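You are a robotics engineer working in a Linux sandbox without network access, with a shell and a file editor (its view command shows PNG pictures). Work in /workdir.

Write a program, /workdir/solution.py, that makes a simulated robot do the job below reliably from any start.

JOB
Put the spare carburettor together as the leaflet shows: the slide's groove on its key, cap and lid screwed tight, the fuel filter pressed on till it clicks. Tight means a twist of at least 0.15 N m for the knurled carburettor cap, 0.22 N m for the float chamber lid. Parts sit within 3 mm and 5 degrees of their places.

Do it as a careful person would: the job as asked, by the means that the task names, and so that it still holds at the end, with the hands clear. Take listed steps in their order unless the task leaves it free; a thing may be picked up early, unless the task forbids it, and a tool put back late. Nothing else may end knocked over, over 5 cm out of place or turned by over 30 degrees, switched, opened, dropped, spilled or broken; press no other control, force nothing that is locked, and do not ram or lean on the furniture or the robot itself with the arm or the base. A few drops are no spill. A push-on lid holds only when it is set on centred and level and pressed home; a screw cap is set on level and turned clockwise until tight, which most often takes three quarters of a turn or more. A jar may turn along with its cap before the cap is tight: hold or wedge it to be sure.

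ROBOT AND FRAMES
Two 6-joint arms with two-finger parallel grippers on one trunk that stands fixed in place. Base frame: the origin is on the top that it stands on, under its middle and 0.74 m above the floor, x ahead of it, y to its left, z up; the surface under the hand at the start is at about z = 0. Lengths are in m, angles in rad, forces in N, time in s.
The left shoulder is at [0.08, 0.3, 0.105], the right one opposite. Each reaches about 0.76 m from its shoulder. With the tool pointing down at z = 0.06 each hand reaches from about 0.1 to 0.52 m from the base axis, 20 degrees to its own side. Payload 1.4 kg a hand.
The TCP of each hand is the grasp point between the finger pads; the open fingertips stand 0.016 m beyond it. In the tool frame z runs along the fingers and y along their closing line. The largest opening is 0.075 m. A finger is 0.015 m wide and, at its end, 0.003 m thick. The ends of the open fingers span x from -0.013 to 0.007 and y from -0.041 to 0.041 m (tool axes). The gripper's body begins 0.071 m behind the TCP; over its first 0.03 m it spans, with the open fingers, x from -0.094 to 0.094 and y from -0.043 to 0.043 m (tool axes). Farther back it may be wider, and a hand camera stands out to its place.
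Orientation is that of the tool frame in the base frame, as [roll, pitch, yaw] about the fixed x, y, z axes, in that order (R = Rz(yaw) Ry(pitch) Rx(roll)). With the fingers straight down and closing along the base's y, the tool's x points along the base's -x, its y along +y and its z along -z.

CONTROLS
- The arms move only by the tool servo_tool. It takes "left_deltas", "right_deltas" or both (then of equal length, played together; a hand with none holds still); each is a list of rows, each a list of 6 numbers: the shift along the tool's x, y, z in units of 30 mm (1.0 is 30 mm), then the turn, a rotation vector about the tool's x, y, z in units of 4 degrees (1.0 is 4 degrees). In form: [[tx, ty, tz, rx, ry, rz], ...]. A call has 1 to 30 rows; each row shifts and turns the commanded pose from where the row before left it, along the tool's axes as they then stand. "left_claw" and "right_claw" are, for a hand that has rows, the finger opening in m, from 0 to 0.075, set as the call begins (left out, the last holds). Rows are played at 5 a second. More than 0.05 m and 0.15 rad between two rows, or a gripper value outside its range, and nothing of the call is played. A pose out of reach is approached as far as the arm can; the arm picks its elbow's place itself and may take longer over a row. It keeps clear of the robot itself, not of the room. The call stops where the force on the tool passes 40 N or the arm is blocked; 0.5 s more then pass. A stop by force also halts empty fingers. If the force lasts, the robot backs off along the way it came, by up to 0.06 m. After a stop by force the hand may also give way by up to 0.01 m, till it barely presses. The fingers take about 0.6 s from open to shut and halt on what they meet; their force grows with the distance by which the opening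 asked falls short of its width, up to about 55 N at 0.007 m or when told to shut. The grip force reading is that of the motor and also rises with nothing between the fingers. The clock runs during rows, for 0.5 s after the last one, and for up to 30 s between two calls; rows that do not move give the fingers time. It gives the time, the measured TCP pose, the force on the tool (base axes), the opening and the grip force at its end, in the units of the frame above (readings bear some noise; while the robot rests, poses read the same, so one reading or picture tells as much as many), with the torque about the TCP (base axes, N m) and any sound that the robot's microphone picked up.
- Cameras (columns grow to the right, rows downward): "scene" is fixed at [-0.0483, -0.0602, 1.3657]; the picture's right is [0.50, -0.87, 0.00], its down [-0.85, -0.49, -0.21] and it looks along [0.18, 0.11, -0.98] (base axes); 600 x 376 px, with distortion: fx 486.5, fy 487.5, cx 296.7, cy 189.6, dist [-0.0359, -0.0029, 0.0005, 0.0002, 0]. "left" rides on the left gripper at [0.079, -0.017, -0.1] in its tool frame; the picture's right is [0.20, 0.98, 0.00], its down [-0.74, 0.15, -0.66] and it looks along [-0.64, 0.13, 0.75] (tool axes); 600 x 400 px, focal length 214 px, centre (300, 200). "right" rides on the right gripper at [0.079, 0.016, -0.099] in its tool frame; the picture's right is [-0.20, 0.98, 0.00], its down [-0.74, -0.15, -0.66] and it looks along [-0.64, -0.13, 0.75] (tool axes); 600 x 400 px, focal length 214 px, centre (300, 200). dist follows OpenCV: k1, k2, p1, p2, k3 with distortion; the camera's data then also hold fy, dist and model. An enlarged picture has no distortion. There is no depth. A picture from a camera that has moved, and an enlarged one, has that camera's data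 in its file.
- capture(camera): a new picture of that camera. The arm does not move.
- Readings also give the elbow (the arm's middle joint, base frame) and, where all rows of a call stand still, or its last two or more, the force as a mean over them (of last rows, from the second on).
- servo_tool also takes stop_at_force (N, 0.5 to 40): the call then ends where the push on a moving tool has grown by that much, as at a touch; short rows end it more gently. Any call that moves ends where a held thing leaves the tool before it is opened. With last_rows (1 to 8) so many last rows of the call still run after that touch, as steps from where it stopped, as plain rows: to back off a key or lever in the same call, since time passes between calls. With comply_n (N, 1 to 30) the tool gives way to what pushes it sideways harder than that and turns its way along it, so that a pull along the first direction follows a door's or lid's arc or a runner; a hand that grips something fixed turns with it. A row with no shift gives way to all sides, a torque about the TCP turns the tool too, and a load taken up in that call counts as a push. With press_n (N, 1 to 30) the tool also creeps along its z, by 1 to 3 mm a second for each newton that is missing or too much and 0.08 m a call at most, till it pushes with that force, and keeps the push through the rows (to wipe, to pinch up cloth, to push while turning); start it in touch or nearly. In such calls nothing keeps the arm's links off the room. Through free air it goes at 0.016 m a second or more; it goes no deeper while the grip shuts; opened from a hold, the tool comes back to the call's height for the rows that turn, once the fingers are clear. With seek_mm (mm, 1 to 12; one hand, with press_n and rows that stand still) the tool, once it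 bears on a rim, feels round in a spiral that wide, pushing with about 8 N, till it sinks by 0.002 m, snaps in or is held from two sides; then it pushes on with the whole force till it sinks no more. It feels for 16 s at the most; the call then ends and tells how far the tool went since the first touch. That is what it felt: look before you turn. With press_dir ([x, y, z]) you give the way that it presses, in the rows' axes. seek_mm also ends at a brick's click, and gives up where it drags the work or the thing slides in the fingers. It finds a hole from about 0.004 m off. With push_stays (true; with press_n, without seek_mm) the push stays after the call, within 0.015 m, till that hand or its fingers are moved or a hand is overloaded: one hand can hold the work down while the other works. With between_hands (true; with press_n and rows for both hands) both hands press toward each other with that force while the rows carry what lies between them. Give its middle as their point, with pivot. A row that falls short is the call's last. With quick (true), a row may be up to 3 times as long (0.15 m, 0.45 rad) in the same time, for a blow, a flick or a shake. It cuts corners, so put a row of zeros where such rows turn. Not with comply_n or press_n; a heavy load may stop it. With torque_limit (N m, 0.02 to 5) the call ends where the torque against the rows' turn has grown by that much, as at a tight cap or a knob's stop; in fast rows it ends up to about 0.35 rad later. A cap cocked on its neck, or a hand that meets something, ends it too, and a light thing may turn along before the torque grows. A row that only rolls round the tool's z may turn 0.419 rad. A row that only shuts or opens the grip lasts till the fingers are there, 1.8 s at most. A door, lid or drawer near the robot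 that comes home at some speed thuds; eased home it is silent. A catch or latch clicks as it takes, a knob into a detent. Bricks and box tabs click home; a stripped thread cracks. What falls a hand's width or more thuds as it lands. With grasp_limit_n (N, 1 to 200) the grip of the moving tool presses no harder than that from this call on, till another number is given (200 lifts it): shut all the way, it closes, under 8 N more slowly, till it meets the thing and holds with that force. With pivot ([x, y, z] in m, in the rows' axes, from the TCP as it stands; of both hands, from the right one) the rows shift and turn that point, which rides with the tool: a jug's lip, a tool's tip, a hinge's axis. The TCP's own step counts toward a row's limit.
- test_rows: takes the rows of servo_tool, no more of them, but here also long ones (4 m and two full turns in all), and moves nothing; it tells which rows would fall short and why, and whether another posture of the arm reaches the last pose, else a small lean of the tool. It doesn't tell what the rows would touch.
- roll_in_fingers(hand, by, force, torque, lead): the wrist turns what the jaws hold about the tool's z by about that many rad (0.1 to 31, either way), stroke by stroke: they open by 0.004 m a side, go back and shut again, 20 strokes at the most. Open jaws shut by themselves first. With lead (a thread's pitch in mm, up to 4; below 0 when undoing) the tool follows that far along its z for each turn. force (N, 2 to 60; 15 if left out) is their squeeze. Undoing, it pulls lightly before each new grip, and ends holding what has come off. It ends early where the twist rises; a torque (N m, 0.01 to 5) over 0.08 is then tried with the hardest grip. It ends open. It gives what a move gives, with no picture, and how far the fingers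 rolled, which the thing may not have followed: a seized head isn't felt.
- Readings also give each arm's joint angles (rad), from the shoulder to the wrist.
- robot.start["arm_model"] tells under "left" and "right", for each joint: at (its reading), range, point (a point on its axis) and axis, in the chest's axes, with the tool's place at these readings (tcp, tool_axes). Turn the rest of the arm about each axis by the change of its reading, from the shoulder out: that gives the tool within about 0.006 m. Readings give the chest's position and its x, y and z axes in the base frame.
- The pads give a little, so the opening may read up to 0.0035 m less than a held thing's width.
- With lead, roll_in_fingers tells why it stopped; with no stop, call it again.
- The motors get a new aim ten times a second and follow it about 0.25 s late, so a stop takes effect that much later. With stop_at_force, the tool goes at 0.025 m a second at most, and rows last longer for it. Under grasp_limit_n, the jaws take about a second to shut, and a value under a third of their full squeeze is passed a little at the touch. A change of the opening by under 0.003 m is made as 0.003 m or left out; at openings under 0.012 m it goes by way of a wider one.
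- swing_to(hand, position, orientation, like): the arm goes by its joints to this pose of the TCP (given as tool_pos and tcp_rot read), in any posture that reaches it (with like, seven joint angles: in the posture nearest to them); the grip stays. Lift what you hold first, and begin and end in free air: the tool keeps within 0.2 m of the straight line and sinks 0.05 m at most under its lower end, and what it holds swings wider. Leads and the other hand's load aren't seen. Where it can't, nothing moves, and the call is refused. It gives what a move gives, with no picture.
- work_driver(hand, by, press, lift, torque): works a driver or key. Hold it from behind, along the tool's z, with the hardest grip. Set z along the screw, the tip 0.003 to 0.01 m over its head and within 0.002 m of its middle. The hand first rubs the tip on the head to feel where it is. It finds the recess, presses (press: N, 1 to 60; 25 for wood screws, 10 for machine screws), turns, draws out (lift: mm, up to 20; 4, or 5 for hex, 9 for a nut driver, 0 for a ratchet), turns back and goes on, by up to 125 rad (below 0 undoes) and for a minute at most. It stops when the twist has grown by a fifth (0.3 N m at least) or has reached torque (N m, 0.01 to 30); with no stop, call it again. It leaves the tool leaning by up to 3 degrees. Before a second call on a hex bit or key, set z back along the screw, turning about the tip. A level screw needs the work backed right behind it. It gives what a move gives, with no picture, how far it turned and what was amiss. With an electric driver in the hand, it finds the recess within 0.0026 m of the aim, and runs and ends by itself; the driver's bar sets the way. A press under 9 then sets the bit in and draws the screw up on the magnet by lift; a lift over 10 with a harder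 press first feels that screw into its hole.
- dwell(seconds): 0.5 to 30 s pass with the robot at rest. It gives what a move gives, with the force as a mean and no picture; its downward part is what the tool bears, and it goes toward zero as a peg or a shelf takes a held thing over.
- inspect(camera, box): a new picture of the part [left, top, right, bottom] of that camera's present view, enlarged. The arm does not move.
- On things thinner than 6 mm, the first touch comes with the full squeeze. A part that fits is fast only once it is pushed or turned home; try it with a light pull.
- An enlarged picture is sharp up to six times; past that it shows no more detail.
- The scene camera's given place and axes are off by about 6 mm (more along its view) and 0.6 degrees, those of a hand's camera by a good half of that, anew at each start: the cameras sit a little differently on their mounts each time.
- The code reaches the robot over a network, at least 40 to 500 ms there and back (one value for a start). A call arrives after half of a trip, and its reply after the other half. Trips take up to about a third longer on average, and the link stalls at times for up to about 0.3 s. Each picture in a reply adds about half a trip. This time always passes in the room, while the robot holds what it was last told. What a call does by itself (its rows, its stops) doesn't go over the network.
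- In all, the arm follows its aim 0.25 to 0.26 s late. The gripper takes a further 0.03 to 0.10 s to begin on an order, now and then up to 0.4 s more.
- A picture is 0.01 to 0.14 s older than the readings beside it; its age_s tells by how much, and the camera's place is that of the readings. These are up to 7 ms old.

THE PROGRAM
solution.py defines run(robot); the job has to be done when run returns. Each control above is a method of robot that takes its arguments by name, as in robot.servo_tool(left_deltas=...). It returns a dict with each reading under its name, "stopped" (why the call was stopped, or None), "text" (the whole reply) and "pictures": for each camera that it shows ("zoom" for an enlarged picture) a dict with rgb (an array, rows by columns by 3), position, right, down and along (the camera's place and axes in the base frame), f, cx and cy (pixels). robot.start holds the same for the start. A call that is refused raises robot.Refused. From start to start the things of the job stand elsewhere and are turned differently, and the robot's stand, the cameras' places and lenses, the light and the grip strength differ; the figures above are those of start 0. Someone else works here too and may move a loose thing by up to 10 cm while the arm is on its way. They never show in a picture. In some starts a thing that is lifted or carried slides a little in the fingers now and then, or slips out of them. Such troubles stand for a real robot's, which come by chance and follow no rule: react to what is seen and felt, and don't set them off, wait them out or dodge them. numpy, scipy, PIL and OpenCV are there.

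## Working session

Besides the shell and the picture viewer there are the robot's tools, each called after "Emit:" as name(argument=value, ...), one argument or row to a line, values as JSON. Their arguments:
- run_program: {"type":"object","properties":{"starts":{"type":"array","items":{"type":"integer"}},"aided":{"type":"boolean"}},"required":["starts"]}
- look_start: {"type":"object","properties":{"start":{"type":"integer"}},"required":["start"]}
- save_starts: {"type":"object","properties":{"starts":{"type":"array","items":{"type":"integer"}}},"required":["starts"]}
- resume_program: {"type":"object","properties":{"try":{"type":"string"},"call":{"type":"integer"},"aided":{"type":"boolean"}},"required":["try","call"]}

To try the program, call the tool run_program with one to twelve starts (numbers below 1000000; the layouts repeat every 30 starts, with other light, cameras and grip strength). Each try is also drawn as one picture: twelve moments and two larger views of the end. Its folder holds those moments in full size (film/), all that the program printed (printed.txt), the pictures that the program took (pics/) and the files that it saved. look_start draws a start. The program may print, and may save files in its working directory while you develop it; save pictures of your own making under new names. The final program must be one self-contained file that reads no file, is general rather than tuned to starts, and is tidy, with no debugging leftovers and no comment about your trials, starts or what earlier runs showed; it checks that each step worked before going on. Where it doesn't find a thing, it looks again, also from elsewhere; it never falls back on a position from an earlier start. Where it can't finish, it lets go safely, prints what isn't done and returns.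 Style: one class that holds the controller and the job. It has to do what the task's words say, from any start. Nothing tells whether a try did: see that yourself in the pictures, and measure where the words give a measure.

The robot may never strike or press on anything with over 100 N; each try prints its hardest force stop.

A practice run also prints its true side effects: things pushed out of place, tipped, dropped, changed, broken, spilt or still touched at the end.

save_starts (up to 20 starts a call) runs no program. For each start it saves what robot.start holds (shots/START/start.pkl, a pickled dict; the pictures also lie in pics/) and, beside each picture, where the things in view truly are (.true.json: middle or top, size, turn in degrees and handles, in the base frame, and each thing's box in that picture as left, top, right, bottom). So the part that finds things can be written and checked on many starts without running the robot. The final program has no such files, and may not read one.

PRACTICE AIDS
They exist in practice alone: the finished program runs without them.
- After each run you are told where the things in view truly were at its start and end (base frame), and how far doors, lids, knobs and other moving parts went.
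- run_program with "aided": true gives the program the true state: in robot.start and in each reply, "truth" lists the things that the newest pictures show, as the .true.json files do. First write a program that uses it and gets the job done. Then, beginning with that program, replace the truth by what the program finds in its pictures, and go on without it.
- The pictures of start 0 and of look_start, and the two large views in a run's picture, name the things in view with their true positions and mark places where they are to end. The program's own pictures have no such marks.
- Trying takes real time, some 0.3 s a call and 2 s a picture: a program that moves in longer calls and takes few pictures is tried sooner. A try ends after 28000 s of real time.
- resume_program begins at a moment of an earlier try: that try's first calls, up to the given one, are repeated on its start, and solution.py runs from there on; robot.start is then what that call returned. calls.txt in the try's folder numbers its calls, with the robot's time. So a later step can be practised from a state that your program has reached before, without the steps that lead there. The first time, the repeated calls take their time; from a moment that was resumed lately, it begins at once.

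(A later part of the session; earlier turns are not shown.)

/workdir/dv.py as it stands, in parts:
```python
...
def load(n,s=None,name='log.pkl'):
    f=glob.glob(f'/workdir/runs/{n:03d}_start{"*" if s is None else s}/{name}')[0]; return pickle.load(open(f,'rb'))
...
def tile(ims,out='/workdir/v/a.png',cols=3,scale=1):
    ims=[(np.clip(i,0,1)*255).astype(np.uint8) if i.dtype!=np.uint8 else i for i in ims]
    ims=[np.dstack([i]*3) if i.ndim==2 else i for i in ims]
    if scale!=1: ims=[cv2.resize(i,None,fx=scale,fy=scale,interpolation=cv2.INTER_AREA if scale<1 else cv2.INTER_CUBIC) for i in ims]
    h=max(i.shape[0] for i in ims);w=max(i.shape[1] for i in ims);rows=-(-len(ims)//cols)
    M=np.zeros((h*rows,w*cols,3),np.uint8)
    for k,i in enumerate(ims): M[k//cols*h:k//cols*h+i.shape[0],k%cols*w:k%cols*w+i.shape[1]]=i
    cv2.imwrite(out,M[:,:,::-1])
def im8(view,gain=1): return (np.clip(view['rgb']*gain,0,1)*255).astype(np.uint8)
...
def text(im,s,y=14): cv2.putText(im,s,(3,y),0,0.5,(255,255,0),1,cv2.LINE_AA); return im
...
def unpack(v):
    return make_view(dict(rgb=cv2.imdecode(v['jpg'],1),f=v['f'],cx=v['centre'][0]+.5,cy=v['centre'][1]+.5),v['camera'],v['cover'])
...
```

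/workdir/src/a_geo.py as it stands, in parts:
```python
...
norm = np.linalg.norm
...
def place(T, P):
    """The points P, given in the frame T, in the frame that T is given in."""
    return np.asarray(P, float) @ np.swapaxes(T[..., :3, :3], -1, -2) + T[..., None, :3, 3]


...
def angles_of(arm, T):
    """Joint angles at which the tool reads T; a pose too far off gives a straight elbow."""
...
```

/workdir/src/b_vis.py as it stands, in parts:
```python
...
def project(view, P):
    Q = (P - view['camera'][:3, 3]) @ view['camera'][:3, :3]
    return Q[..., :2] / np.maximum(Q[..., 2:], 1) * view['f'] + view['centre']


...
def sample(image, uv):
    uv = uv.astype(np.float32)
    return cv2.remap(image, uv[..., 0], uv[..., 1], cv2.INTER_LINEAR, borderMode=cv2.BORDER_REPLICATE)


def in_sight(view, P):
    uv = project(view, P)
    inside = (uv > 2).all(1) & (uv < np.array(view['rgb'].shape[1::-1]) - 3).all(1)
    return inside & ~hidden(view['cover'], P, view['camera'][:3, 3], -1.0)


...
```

Emit:
run_program(
  starts=[0,1,2,3,9,13,14,19],
  aided=true,
)

```text
start 0: the program ran to its end; ended at 354 s after 154 calls; force stops 0; side effects: none; picture: runs/012_start0/film.png
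truly, at the start (base frame, m): spare carburettor middle [0.285, 0.077, 0.046], turned -90.0 degrees; throttle slide middle [0.207, 0.473, 0.017], turned -106.0 degrees; jet needle middle [0.385, 0.297, 0.033], turned -90.0 degrees; slide spring middle [0.391, 0.221, 0.005], turned -11.0 degrees; brass float middle [0.197, -0.235, 0.018], turned -164.0 degrees; red fibre washer middle [0.3, -0.233, 0.018], turned -90.0 degrees; float chamber lid middle [0.405, -0.192, 0.022], turned -144.0 degrees; fuel filter middle [0.461, -0.055, 0.01], turned -133.0 degrees; slide parts board middle [0.345, 0.342, 0.023], turned -90.0 degrees; float parts board middle [0.345, -0.188, 0.01], turned -90.0 degrees; carburettor leaflet middle [0.614, 0.039, 0.133], turned -95.0 degrees
truly, at the end (base frame, m): spare carburettor middle [0.285, 0.077, 0.046], turned -90.0 degrees; jet needle middle [0.385, 0.297, 0.033], turned -90.0 degrees; slide spring middle [0.391, 0.221, 0.005], turned -11.0 degrees; brass float middle [0.197, -0.235, 0.018], turned -164.0 degrees; red fibre washer middle [0.3, -0.233, 0.018], turned -90.0 degrees; knurled carburettor cap middle [0.252, 0.4, 0.022], turned -18.0 degrees; float chamber lid middle [0.405, -0.192, 0.022], turned -144.0 degrees; fuel filter middle [0.461, -0.055, 0.01], turned -133.0 degrees; slide parts board middle [0.345, 0.342, 0.023], turned -90.0 degrees; float parts board middle [0.345, -0.188, 0.01], turned -90.0 degrees
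no look pose slide spring no look pose slide spring    ! servo_tool stopped in row 3 (right hand): the arm was blocked (forearm on something outside); the commanded pose is now the measured one []    ! servo_tool stopped in row 4 (right hand): the arm was blocked (forearm on something outside); the commanded pose is now the measured one []    ! servo_tool stopped in row 3 (right hand): the arm was blocked (forearm on something outside); the commanded pose is now the measured one [] no survey pose [ 297.55 -466.34    0.  ] no look pose red fibre washer no look pose fuel filter [9, 9] 21

start 1: the program ran to its end; ended at 310 s after 144 calls; force stops 0; side effects: none; picture: runs/012_start1/film.png
truly, at the start (base frame, m): spare carburettor middle [0.235, 0.027, 0.046], turned -90.0 degrees; throttle slide middle [0.242, 0.366, 0.026], turned -124.0 degrees; slide spring middle [0.39, 0.193, 0.013], turned 37.0 degrees; brass float middle [0.14, -0.191, 0.018], turned 129.0 degrees; red fibre washer middle [0.25, -0.283, 0.018], turned -90.0 degrees; knurled carburettor cap middle [0.335, 0.174, 0.013], turned 56.0 degrees; float chamber lid middle [0.178, -0.264, 0.018], turned -86.0 degrees; fuel filter middle [0.285, -0.097, 0.01], turned 102.0 degrees; float parts board middle [0.295, -0.238, 0.01], turned -90.0 degrees; slide parts board middle [0.244, 0.347, 0.023], turned -78.0 degrees; carburettor leaflet middle [0.517, -0.027, 0.133], turned -91.0 degrees
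truly, at the end (base frame, m): spare carburettor middle [0.235, 0.027, 0.046], turned -90.0 degrees; throttle slide middle [0.242, 0.366, 0.026], turned -124.0 degrees; slide spring middle [0.39, 0.193, 0.013], turned 37.0 degrees; brass float middle [0.14, -0.191, 0.018], turned 129.0 degrees; red fibre washer middle [0.25, -0.283, 0.018], turned -90.0 degrees; knurled carburettor cap middle [0.335, 0.174, 0.013], turned 56.0 degrees; float chamber lid middle [0.178, -0.264, 0.018], turned -86.0 degrees; fuel filter middle [0.285, -0.097, 0.01], turned 102.0 degrees; slide parts board middle [0.244, 0.347, 0.023], turned -78.0 degrees; float parts board middle [0.295, -0.238, 0.01], turned -90.0 degrees; carburettor leaflet middle [0.517, -0.027, 0.133], turned -91.0 degrees
no look pose brass float no look pose brass float no look pose red fibre washer no look pose float chamber lid no look pose fuel filter no look pose fuel filter [9, 9] 19

start 2: the program ran to its end; ended at 349 s after 149 calls; force stops 0; side effects: none; picture: runs/012_start2/film.png
truly, at the start (base frame, m): spare carburettor middle [0.235, 0.027, 0.046], turned -90.0 degrees; throttle slide middle [0.437, 0.43, 0.017], turned -107.0 degrees; jet needle middle [0.335, 0.247, 0.033], turned -90.0 degrees; slide spring middle [0.321, 0.133, 0.013], turned 14.0 degrees; brass float middle [0.367, -0.114, 0.018], turned 117.0 degrees; red fibre washer middle [0.23, -0.292, 0.018], turned -92.0 degrees; knurled carburettor cap middle [0.447, 0.357, 0.013], turned 97.0 degrees; float chamber lid middle [0.225, -0.141, 0.021], turned 90.0 degrees; fuel filter middle [0.143, -0.247, 0.01], turned 68.0 degrees; slide parts board middle [0.295, 0.292, 0.023], turned -90.0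 degrees; float parts board middle [0.277, -0.249, 0.01], turned -92.0 degrees; carburettor leaflet middle [0.537, 0.031, 0.133], turned -98.0 degrees
truly, at the end (base frame, m): spare carburettor middle [0.235, 0.027, 0.046], turned -90.0 degrees; throttle slide middle [0.412, 0.517, 0.017], turned -100.0 degrees; slide spring middle [0.321, 0.133, 0.013], turned 14.0 degrees; brass float middle [0.367, -0.114, 0.018], turned 117.0 degrees; red fibre washer middle [0.23, -0.292, 0.018], turned -92.0 degrees; knurled carburettor cap middle [0.447, 0.357, 0.013], turned 97.0 degrees; float chamber lid middle [0.225, -0.141, 0.021], turned 90.0 degrees; fuel filter middle [0.143, -0.247, 0.01], turned 68.0 degrees; slide parts board middle [0.295, 0.292, 0.023], turned -90.0 degrees; float parts board middle [0.277, -0.249, 0.01], turned -92.0 degrees; carburettor leaflet middle [0.537, 0.031, 0.133], turned -98.0 degrees
no look pose red fibre washer no look pose fuel filter no look pose fuel filter no look pose fuel filter [9, 9] 19

start 3: the program ran to its end; ended at 355 s after 157 calls; force stops 0; side effects: none; picture: runs/012_start3/film.png
truly, at the start (base frame, m): spare carburettor middle [0.235, 0.027, 0.046], turned -90.0 degrees; throttle slide middle [0.394, 0.316, 0.01], turned -80.0 degrees; jet needle middle [0.316, 0.288, 0.033], turned -83.0 degrees; slide spring middle [0.41, 0.284, 0.013], turned -89.0 degrees; brass float middle [0.382, -0.093, 0.018], turned 59.0 degrees; red fibre washer middle [0.236, -0.274, 0.018], turned -87.0 degrees; knurled carburettor cap middle [0.376, 0.161, 0.013], turned 174.0 degrees; float chamber lid middle [0.138, -0.144, 0.013], turned 88.0 degrees; fuel filter middle [0.423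, -0.255, 0.01], turned -159.0 degrees; slide parts board middle [0.271, 0.328, 0.023], turned -83.0 degrees; float parts board middle [0.279, -0.228, 0.01], turned -87.0 degrees; carburettor leaflet middle [0.564, 0.045, 0.133], turned -90.0 degrees
truly, at the end (base frame, m): spare carburettor middle [0.235, 0.027, 0.046], turned -90.0 degrees; throttle slide middle [0.394, 0.316, 0.01], turned -80.0 degrees; slide spring middle [0.41, 0.284, 0.013], turned -89.0 degrees; brass float middle [0.382, -0.093, 0.018], turned 59.0 degrees; red fibre washer middle [0.236, -0.274, 0.018], turned -87.0 degrees; knurled carburettor cap middle [0.376, 0.161, 0.013], turned 174.0 degrees; float chamber lid middle [0.138, -0.144, 0.013], turned 88.0 degrees; fuel filter middle [0.415, -0.318, 0.01], turned -167.0 degrees; slide parts board middle [0.271, 0.328, 0.023], turned -83.0 degrees; float parts board middle [0.279, -0.228, 0.01], turned -87.0 degrees
no look pose red fibre washer [9, 9] 19

start 9: the program ran to its end; ended at 364 s after 164 calls; force stops 0; side effects: none; picture: runs/012_start9/film.png
truly, at the start (base frame, m): spare carburettor middle [0.235, 0.077, 0.046], turned -90.0 degrees; throttle slide middle [0.334, 0.323, 0.026], turned -25.0 degrees; slide spring middle [0.305, 0.405, 0.022], turned 28.0 degrees; brass float middle [0.286, -0.071, 0.018], turned 58.0 degrees; red fibre washer middle [0.254, -0.266, 0.018], turned -83.0 degrees; knurled carburettor cap middle [0.306, 0.506, 0.019], turned -28.0 degrees; float chamber lid middle [0.343, -0.227, 0.022], turned 48.0 degrees; fuel filter middle [0.248, -0.342, 0.011], turned -90.0 degrees; float parts board middle [0.293, -0.216, 0.01], turned -83.0 degrees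; slide parts board middle [0.273, 0.398, 0.023], turned -122.0 degrees; carburettor leaflet middle [0.535, 0.018, 0.133], turned -94.0 degrees
truly, at the end (base frame, m): spare carburettor middle [0.235, 0.077, 0.046], turned -90.0 degrees; throttle slide middle [0.334, 0.323, 0.026], turned -25.0 degrees; brass float middle [0.286, -0.071, 0.018], turned 58.0 degrees; red fibre washer middle [0.254, -0.266, 0.018], turned -83.0 degrees; knurled carburettor cap middle [0.306, 0.506, 0.019], turned -28.0 degrees; float chamber lid middle [0.343, -0.227, 0.022], turned 48.0 degrees; fuel filter middle [0.248, -0.342, 0.011], turned -90.0 degrees; slide parts board middle [0.273, 0.398, 0.023], turned -122.0 degrees; float parts board middle [0.293, -0.216, 0.01], turned -83.0 degrees; carburettor leaflet middle [0.535, 0.018, 0.133], turned -94.0 degrees
   ! servo_tool stopped in row 14 (right hand): the arm was blocked; the commanded pose is now the measured one []    ! servo_tool stopped in row 5 (right hand): the arm was blocked (hand on something outside); the commanded pose is now the measured one []    ! servo_tool stopped in row 4 (right hand): the arm was blocked (forearm on something outside); the commanded pose is now the measured one []    ! servo_tool stopped in row 4 (right hand): the arm was blocked (forearm on something outside); the commanded pose is now the measured one [] no survey pose [ 297.55 -466.34    0.  ] no look pose red fibre washer [9, 9] 23

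start 13: the program ran to its end; ended at 327 s after 155 calls; force stops 0; side effects: none; picture: runs/012_start13/film.png
truly, at the start (base frame, m): spare carburettor middle [0.285, 0.027, 0.046], turned -90.0 degrees; throttle slide middle [0.195, 0.408, 0.017], turned 23.0 degrees; jet needle middle [0.385, 0.247, 0.033], turned -90.0 degrees; slide spring middle [0.199, 0.264, 0.013], turned 8.0 degrees; brass float middle [0.229, -0.137, 0.023], turned 49.0 degrees; red fibre washer middle [0.265, -0.29, 0.018], turned -76.0 degrees; knurled carburettor cap middle [0.485, 0.302, 0.013], turned 16.0 degrees; float chamber lid middle [0.305, -0.124, 0.02], turned -65.0 degrees; fuel filter middle [0.202, -0.229, 0.019], turned 12.0 degrees; slide parts board middle [0.345, 0.292, 0.023], turned -90.0 degrees; float parts board middle [0.298, -0.236, 0.01], turned -76.0 degrees; carburettor leaflet middle [0.588, 0.028, 0.133], turned -91.0 degrees
truly, at the end (base frame, m): spare carburettor middle [0.285, 0.027, 0.046], turned -90.0 degrees; jet needle middle [0.385, 0.247, 0.033], turned -90.0 degrees; slide spring middle [0.199, 0.264, 0.013], turned 8.0 degrees; brass float middle [0.229, -0.137, 0.023], turned 49.0 degrees; red fibre washer middle [0.265, -0.29, 0.018], turned -76.0 degrees; knurled carburettor cap middle [0.485, 0.302, 0.013], turned 16.0 degrees; float chamber lid middle [0.305, -0.124, 0.02], turned -65.0 degrees; fuel filter middle [0.202, -0.229, 0.019], turned 12.0 degrees; slide parts board middle [0.345, 0.292, 0.023], turned -90.0 degrees; float parts board middle [0.298, -0.236, 0.01], turned -76.0 degrees
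no look pose throttle slide no look pose throttle slide no look pose slide spring no look pose slide spring no look pose red fibre washer [9, 9] 21

start 14: the program ran to its end; ended at 398 s after 159 calls; force stops 0; side effects: none; picture: runs/012_start14/film.png
truly, at the start (base frame, m): spare carburettor middle [0.285, 0.027, 0.046], turned -90.0 degrees; throttle slide middle [0.299, 0.381, 0.026], turned -7.0 degrees; jet needle middle [0.383, 0.297, 0.033], turned -73.0 degrees; slide spring middle [0.408, 0.399, 0.022], turned 147.0 degrees; brass float middle [0.466, -0.259, 0.018], turned 34.0 degrees; red fibre washer middle [0.261, -0.318, 0.018], turned -100.0 degrees; knurled carburettor cap middle [0.449, 0.248, 0.018], turned -106.0 degrees; float chamber lid middle [0.424, -0.095, 0.013], turned -178.0 degrees; fuel filter middle [0.388, -0.274, 0.019], turned 157.0 degrees; slide parts board middle [0.332, 0.328, 0.023], turned -73.0 degrees; float parts board middle [0.313, -0.281, 0.01], turned -100.0 degrees; carburettor leaflet middle [0.627, 0.001, 0.133], turned -89.0 degrees
truly, at the end (base frame, m): spare carburettor middle [0.285, 0.027, 0.046], turned -90.0 degrees; throttle slide middle [0.299, 0.381, 0.026], turned -7.0 degrees; slide spring middle [0.408, 0.399, 0.022], turned 147.0 degrees; brass float middle [0.466, -0.259, 0.018], turned 34.0 degrees; red fibre washer middle [0.261, -0.318, 0.018], turned -100.0 degrees; knurled carburettor cap middle [0.449, 0.248, 0.018], turned -106.0 degrees; float chamber lid middle [0.424, -0.095, 0.013], turned -178.0 degrees; fuel filter middle [0.388, -0.274, 0.019], turned 157.0 degrees; slide parts board middle [0.332, 0.328, 0.023], turned -73.0 degrees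; float parts board middle [0.313, -0.281, 0.01], turned -100.0 degrees
no look pose red fibre washer [9, 9] 19

start 19: the program ran to its end; ended at 381 s after 165 calls; force stops 0; side effects: none; picture: runs/012_start19/film.png
truly, at the start (base frame, m): spare carburettor middle [0.285, 0.127, 0.046], turned -90.0 degrees; jet needle middle [0.346, 0.391, 0.033], turned -81.0 degrees; slide spring middle [0.274, 0.378, 0.022], turned 98.0 degrees; brass float middle [0.266, -0.022, 0.018], turned 94.0 degrees; red fibre washer middle [0.298, -0.215, 0.018], turned -91.0 degrees; knurled carburettor cap middle [0.398, 0.491, 0.018], turned -112.0 degrees; float chamber lid middle [0.387, -0.081, 0.022], turned 139.0 degrees; fuel filter middle [0.314, -0.109, 0.019], turned 83.0 degrees; float parts board middle [0.344, -0.17, 0.01], turned -91.0 degrees; slide parts board middle [0.299, 0.428, 0.023], turned -81.0 degrees; carburettor leaflet middle [0.595, 0.21, 0.133], turned -81.0 degrees
truly, at the end (base frame, m): spare carburettor middle [0.285, 0.127, 0.046], turned -90.0 degrees; throttle slide middle [0.177, 0.409, 0.01], turned -81.0 degrees; slide spring middle [0.274, 0.378, 0.022], turned 98.0 degrees; brass float middle [0.266, -0.022, 0.018], turned 94.0 degrees; red fibre washer middle [0.298, -0.215, 0.018], turned -91.0 degrees; float chamber lid middle [0.387, -0.081, 0.022], turned 139.0 degrees; fuel filter middle [0.314, -0.109, 0.019], turned 83.0 degrees; slide parts board middle [0.299, 0.428, 0.023], turned -81.0 degrees; float parts board middle [0.344, -0.17, 0.01], turned -91.0 degrees; carburettor leaflet middle [0.595, 0.21, 0.133], turned -81.0 degrees
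   ! servo_tool None ["left hand out of reach, approached as far as the arm can: row 17 (row 17: the arm would meet the robot's body; short by 0.005 m and 0.122 rad)"]    ! servo_tool stopped in row 12 (right hand): the arm was blocked (forearm on something outside); the commanded pose is now the measured one []    ! servo_tool stopped in row 3 (right hand): the arm was blocked (forearm on something outside); the commanded pose is now the measured one []    ! servo_tool stopped in row 3 (right hand): the arm was blocked (forearm on something outside); the commanded pose is now the measured one []    ! servo_tool stopped in row 3 (right hand): the arm was blocked (forearm on something outside); the commanded pose is now the measured one [] no survey pose [ 297.55 -466.34    0.  ]    ! servo_tool stopped in row 3 (right hand): the arm was blocked; the commanded pose is now the measured one []    ! servo_tool stopped in row 4 (right hand): the arm was blocked (forearm on something outside); the commanded pose is now the measured one []    ! servo_tool stopped in row 4 (right hand): the arm was blocked; the commanded pose is now the measured one [] no survey pose [ 215.64 -408.98    0.  ] no look pose red fibre washer [9, 9] 23
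```

```bash
cd /workdir
for s in 0 9 19; do grep -n -B2 -A1 "blocked" runs/012_start$s/calls.txt | cut -c1-260 | head -8; done
python3 - <<'E'
from dv import *
ims=[]
for s in(0,9,19):
    D=load(12,s); L=[e for e in D['log'] if e['tag']=='survey right']
    for e in L[-3:]:
        print(s,e['t'],e['tools']['right'][:3,3],angles_of(D['arms']['right'],e['tools']['right']))
    ims.append(cv2.imread(f'shots/{s}/pics/000_scene.png')[:,:,::-1])
for s in(0,9,19): ims.append(cv2.imread(f'shots/{s}/pics/000_right.png')[:,:,::-1])
tile(ims,cols=3)
E
```

```text
0 273.0 [ 344.01 -275.16  169.01] [ 0.09 -1.34  1.15  1.75  0.   -0.  ]
0 276.8 [ 398.04 -435.85  167.4 ] [-0.38 -1.17  0.92  1.65 -0.    0.  ]
0 285.8 [ 197.16 -398.91  169.37] [-0.62 -1.86  1.64  1.7  -0.   -0.  ]
9 277.3 [ 319.05 -277.22  164.85] [ 0.09 -1.6   1.44  1.55 -0.    0.  ]
9 283.1 [ 393.28 -418.41  163.51] [-0.34 -1.32  1.13  1.5  -0.06  0.28]
9 292.1 [ 189.04 -390.52  167.13] [-0.61 -1.98  1.72  1.65 -0.    0.01]
19 296.2 [ 410.23 -269.37  161.89] [ 0.09 -1.32  1.15  1.49  0.    0.  ]
19 298.7 [ 330.02 -276.71  169.3 ] [ 0.09 -1.48  1.3   1.66 -0.   -0.  ]
19 303.9 [ 389.13 -392.08  169.28] [-0.33 -1.33  1.13  1.55  0.07  0.18]
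```

View /workdir/v/a.png

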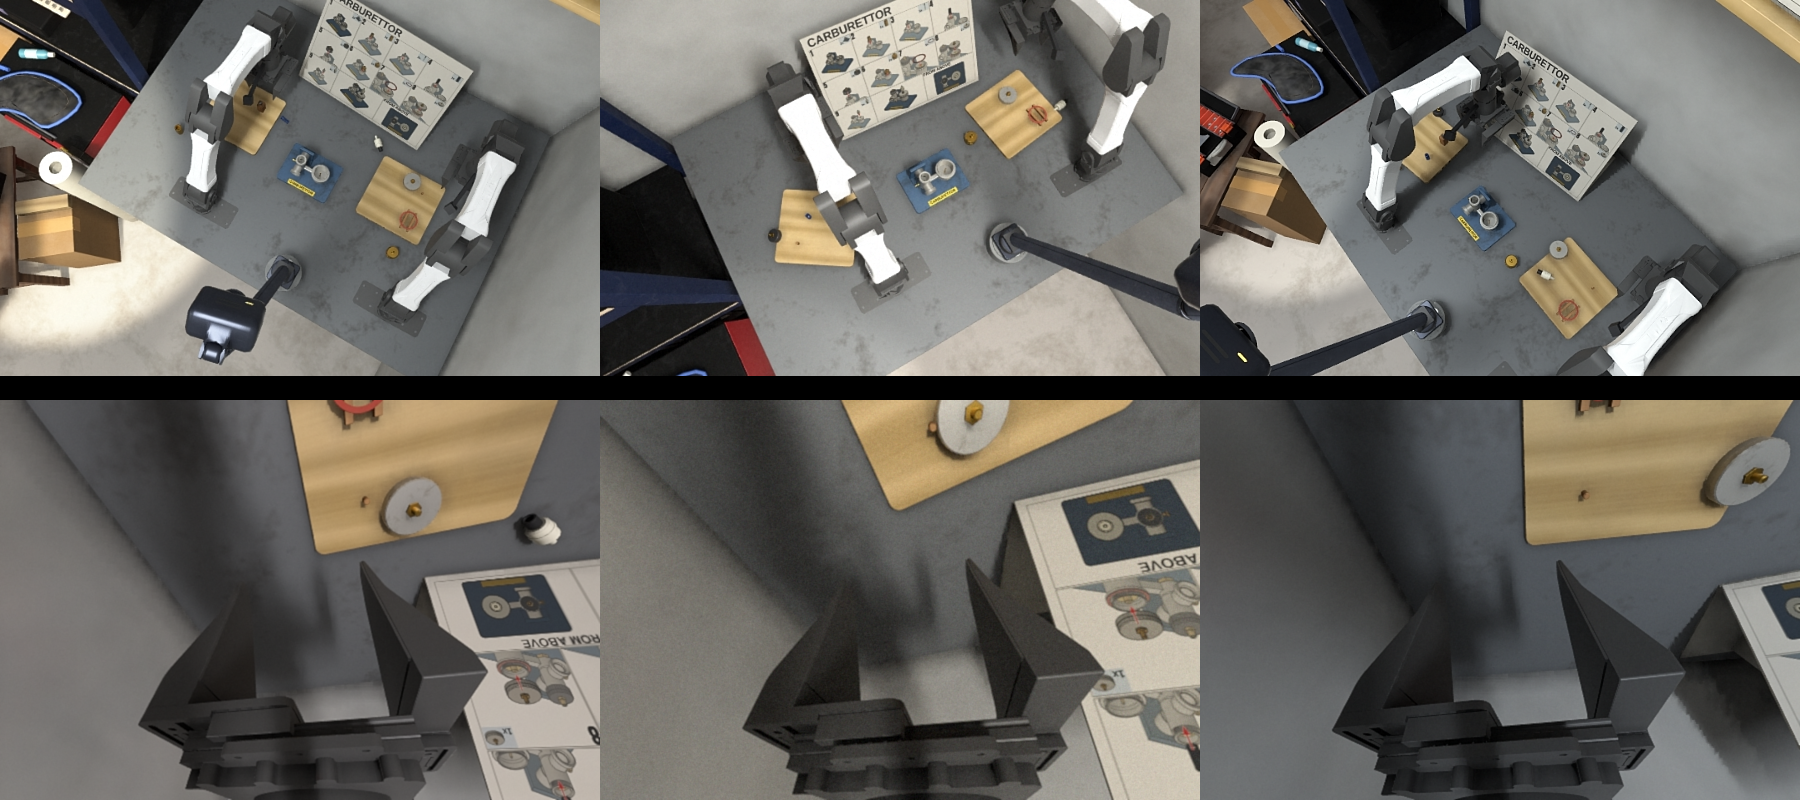

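```bash
cd /workdir && cat > t4.py <<'E'
from dv import *
ims=[]
for s in(0,19,1):
    D=load(12,s); B=D['body']; print(s,B[:2,3],np.degrees(np.arctan2(B[1,0],B[0,0])),D['truth']['spare carburettor']['centre'])
    x,y=np.meshgrid(np.arange(520,-330,-2.),np.arange(700,-760,-2.),indexing='ij'); P=place(B,np.stack([x,y,0*x],-1).reshape(-1,3))
    best=np.full(len(P),1e9); M=np.zeros((len(P),3),np.float32); cnt=np.zeros(len(P))
    st=pickle.load(open(f'shots/{s}/start.pkl','rb'))
    for e in D['log']:
        if not e['tag'].startswith(('survey','wide')): continue
        v=unpack(e['view']); ok=in_sight(v,P); d=norm(P-v['camera'][:3,3],axis=1)/v['f']
        if e['tag'][0]=='s': cnt+=ok
        c=sample(v['rgb'],project(v,P).reshape(x.shape+(2,))).reshape(-1,3); u=ok&(d<best); M[u]=c[u]; best[u]=d[u]
    im=(np.clip(M.reshape(x.shape+(3,))*1.3,0,1)*255).astype(np.uint8); im[10::50,::3]=(0,255,0); im[::3,0::50]=(0,255,0)
    ims+=[im,np.dstack([cnt.reshape(x.shape)/4]*3)]
tile(ims,cols=2)
E
python3 t4.py
```

```text
0 [292.56  61.05] 0.3692252626373533 [0.285, 0.077, 0.046]
19 [293.78 125.19] -2.3882442456047426 [0.285, 0.127, 0.046]
1 [238.26  33.34] -0.3855230167071699 [0.235, 0.027, 0.046]
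```

View /workdir/v/a.png

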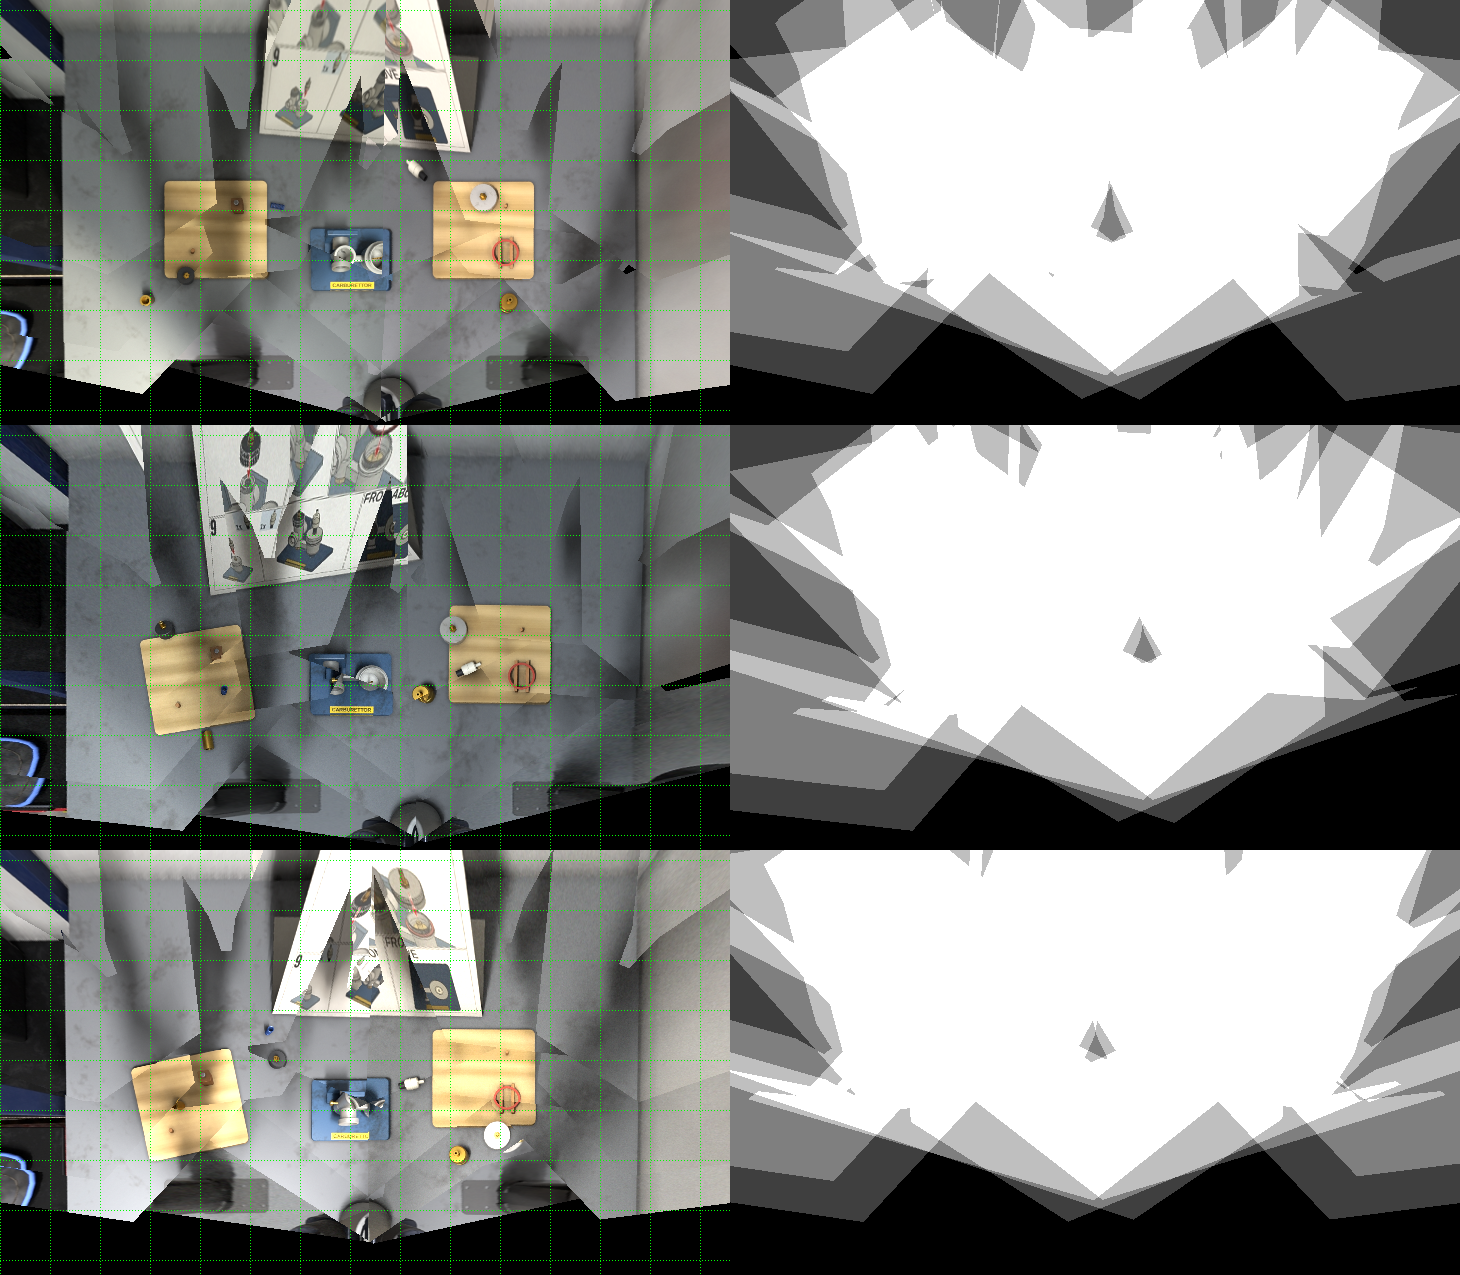

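```bash
cd /workdir
cat >> dv.py <<'E'
SHORT=dict(slide='throttle slide',needle='jet needle',spring='slide spring',cap='knurled carburettor cap',float='brass float',washer='red fibre washer',lid='float chamber lid',filter='fuel filter')
def true_at(e,name):
    t=e['truth'][name]; c=np.array(e['truth']['spare carburettor']['centre'])*[1000,1000,0]
    return place(e['body'],[np.array(t['centre'])*1000-c])[0],t
def closeups(name,run=12):
    out=[]
    for f in sorted(glob.glob(f'/workdir/runs/{run:03d}_start*/log.pkl')):
        s=int(f.split('start')[1].split('/')[0])
        out+=[dict(e,s=s) for e in pickle.load(open(f,'rb'))['log'] if e['tag']==SHORT.get(name,name)]
    return out
E
python3 - <<'E'
from dv import *
ims=[]
for n,idx in(('slide',(1,4,9,12)),('spring',(0,2,5,9)),('cap',(0,4,12,17)),('needle',(0,4,8,12))):
    L=closeups(n); print(n,len(L))
    for i in idx:
        e=L[min(i,len(L)-1)]; v=unpack(e['view']); c,t=true_at(e,SHORT[n]); u=project(v,c[None])[0].astype(int)
        im=cv2.getRectSubPix(im8(v,1.2),(225,225),(float(u[0]),float(u[1]))); ims.append(text(cv2.resize(im,None,fx=2,fy=2,interpolation=cv2.INTER_CUBIC),'%d f=%d'%(e['s'],v['f'])))
tile(ims,cols=4)
E
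```

```text
slide 22
spring 20
cap 24
needle 24
```

View /workdir/v/a.png

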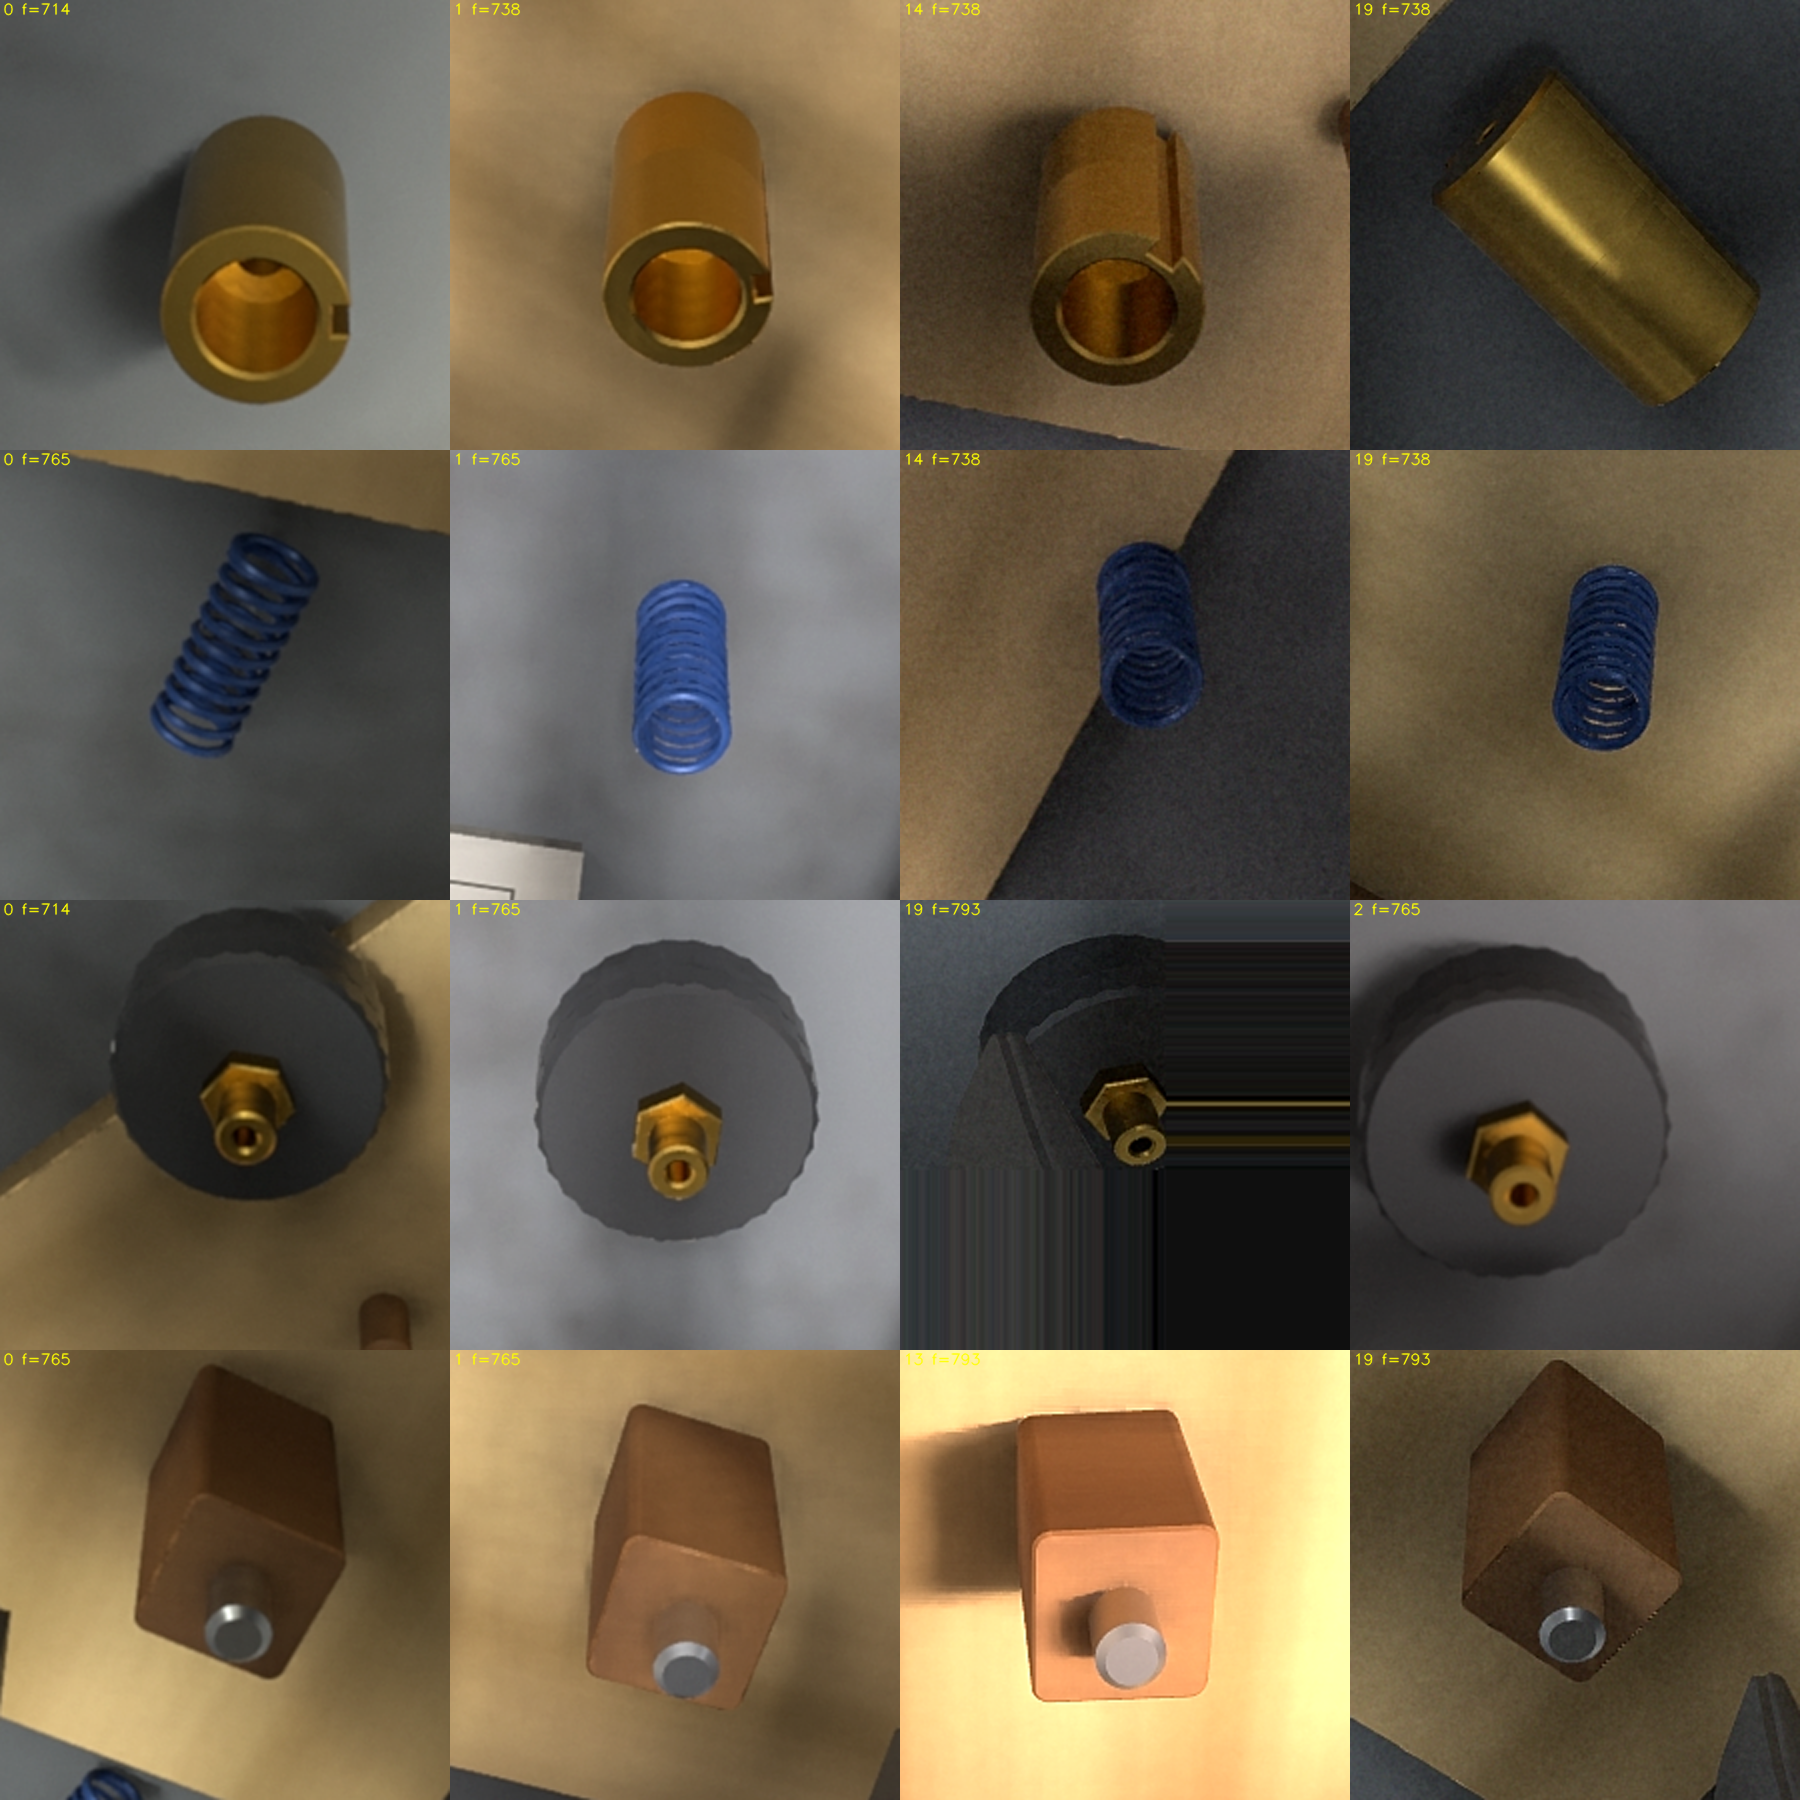

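```bash
cd /workdir && python3 - <<'E'
from dv import *
ims=[]
for n,idx in(('float',(1,4,9,14)),('lid',(0,3,7,12)),('filter',(0,3,5,9)),('washer',(0,4,8,12))):
    L=closeups(n); print(n,len(L))
    for i in idx:
        e=L[min(i,len(L)-1)]; v=unpack(e['view']); c,t=true_at(e,SHORT[n]); u=project(v,c[None])[0].astype(int)
        im=cv2.getRectSubPix(im8(v,1.2),(300,300),(float(u[0]),float(u[1]))); ims.append(text(cv2.resize(im,None,fx=1.3,fy=1.3,interpolation=cv2.INTER_CUBIC),'%d f=%d'%(e['s'],v['f'])))
tile(ims,cols=4)
E
```

```text
float 22
lid 23
filter 18
washer 16
```

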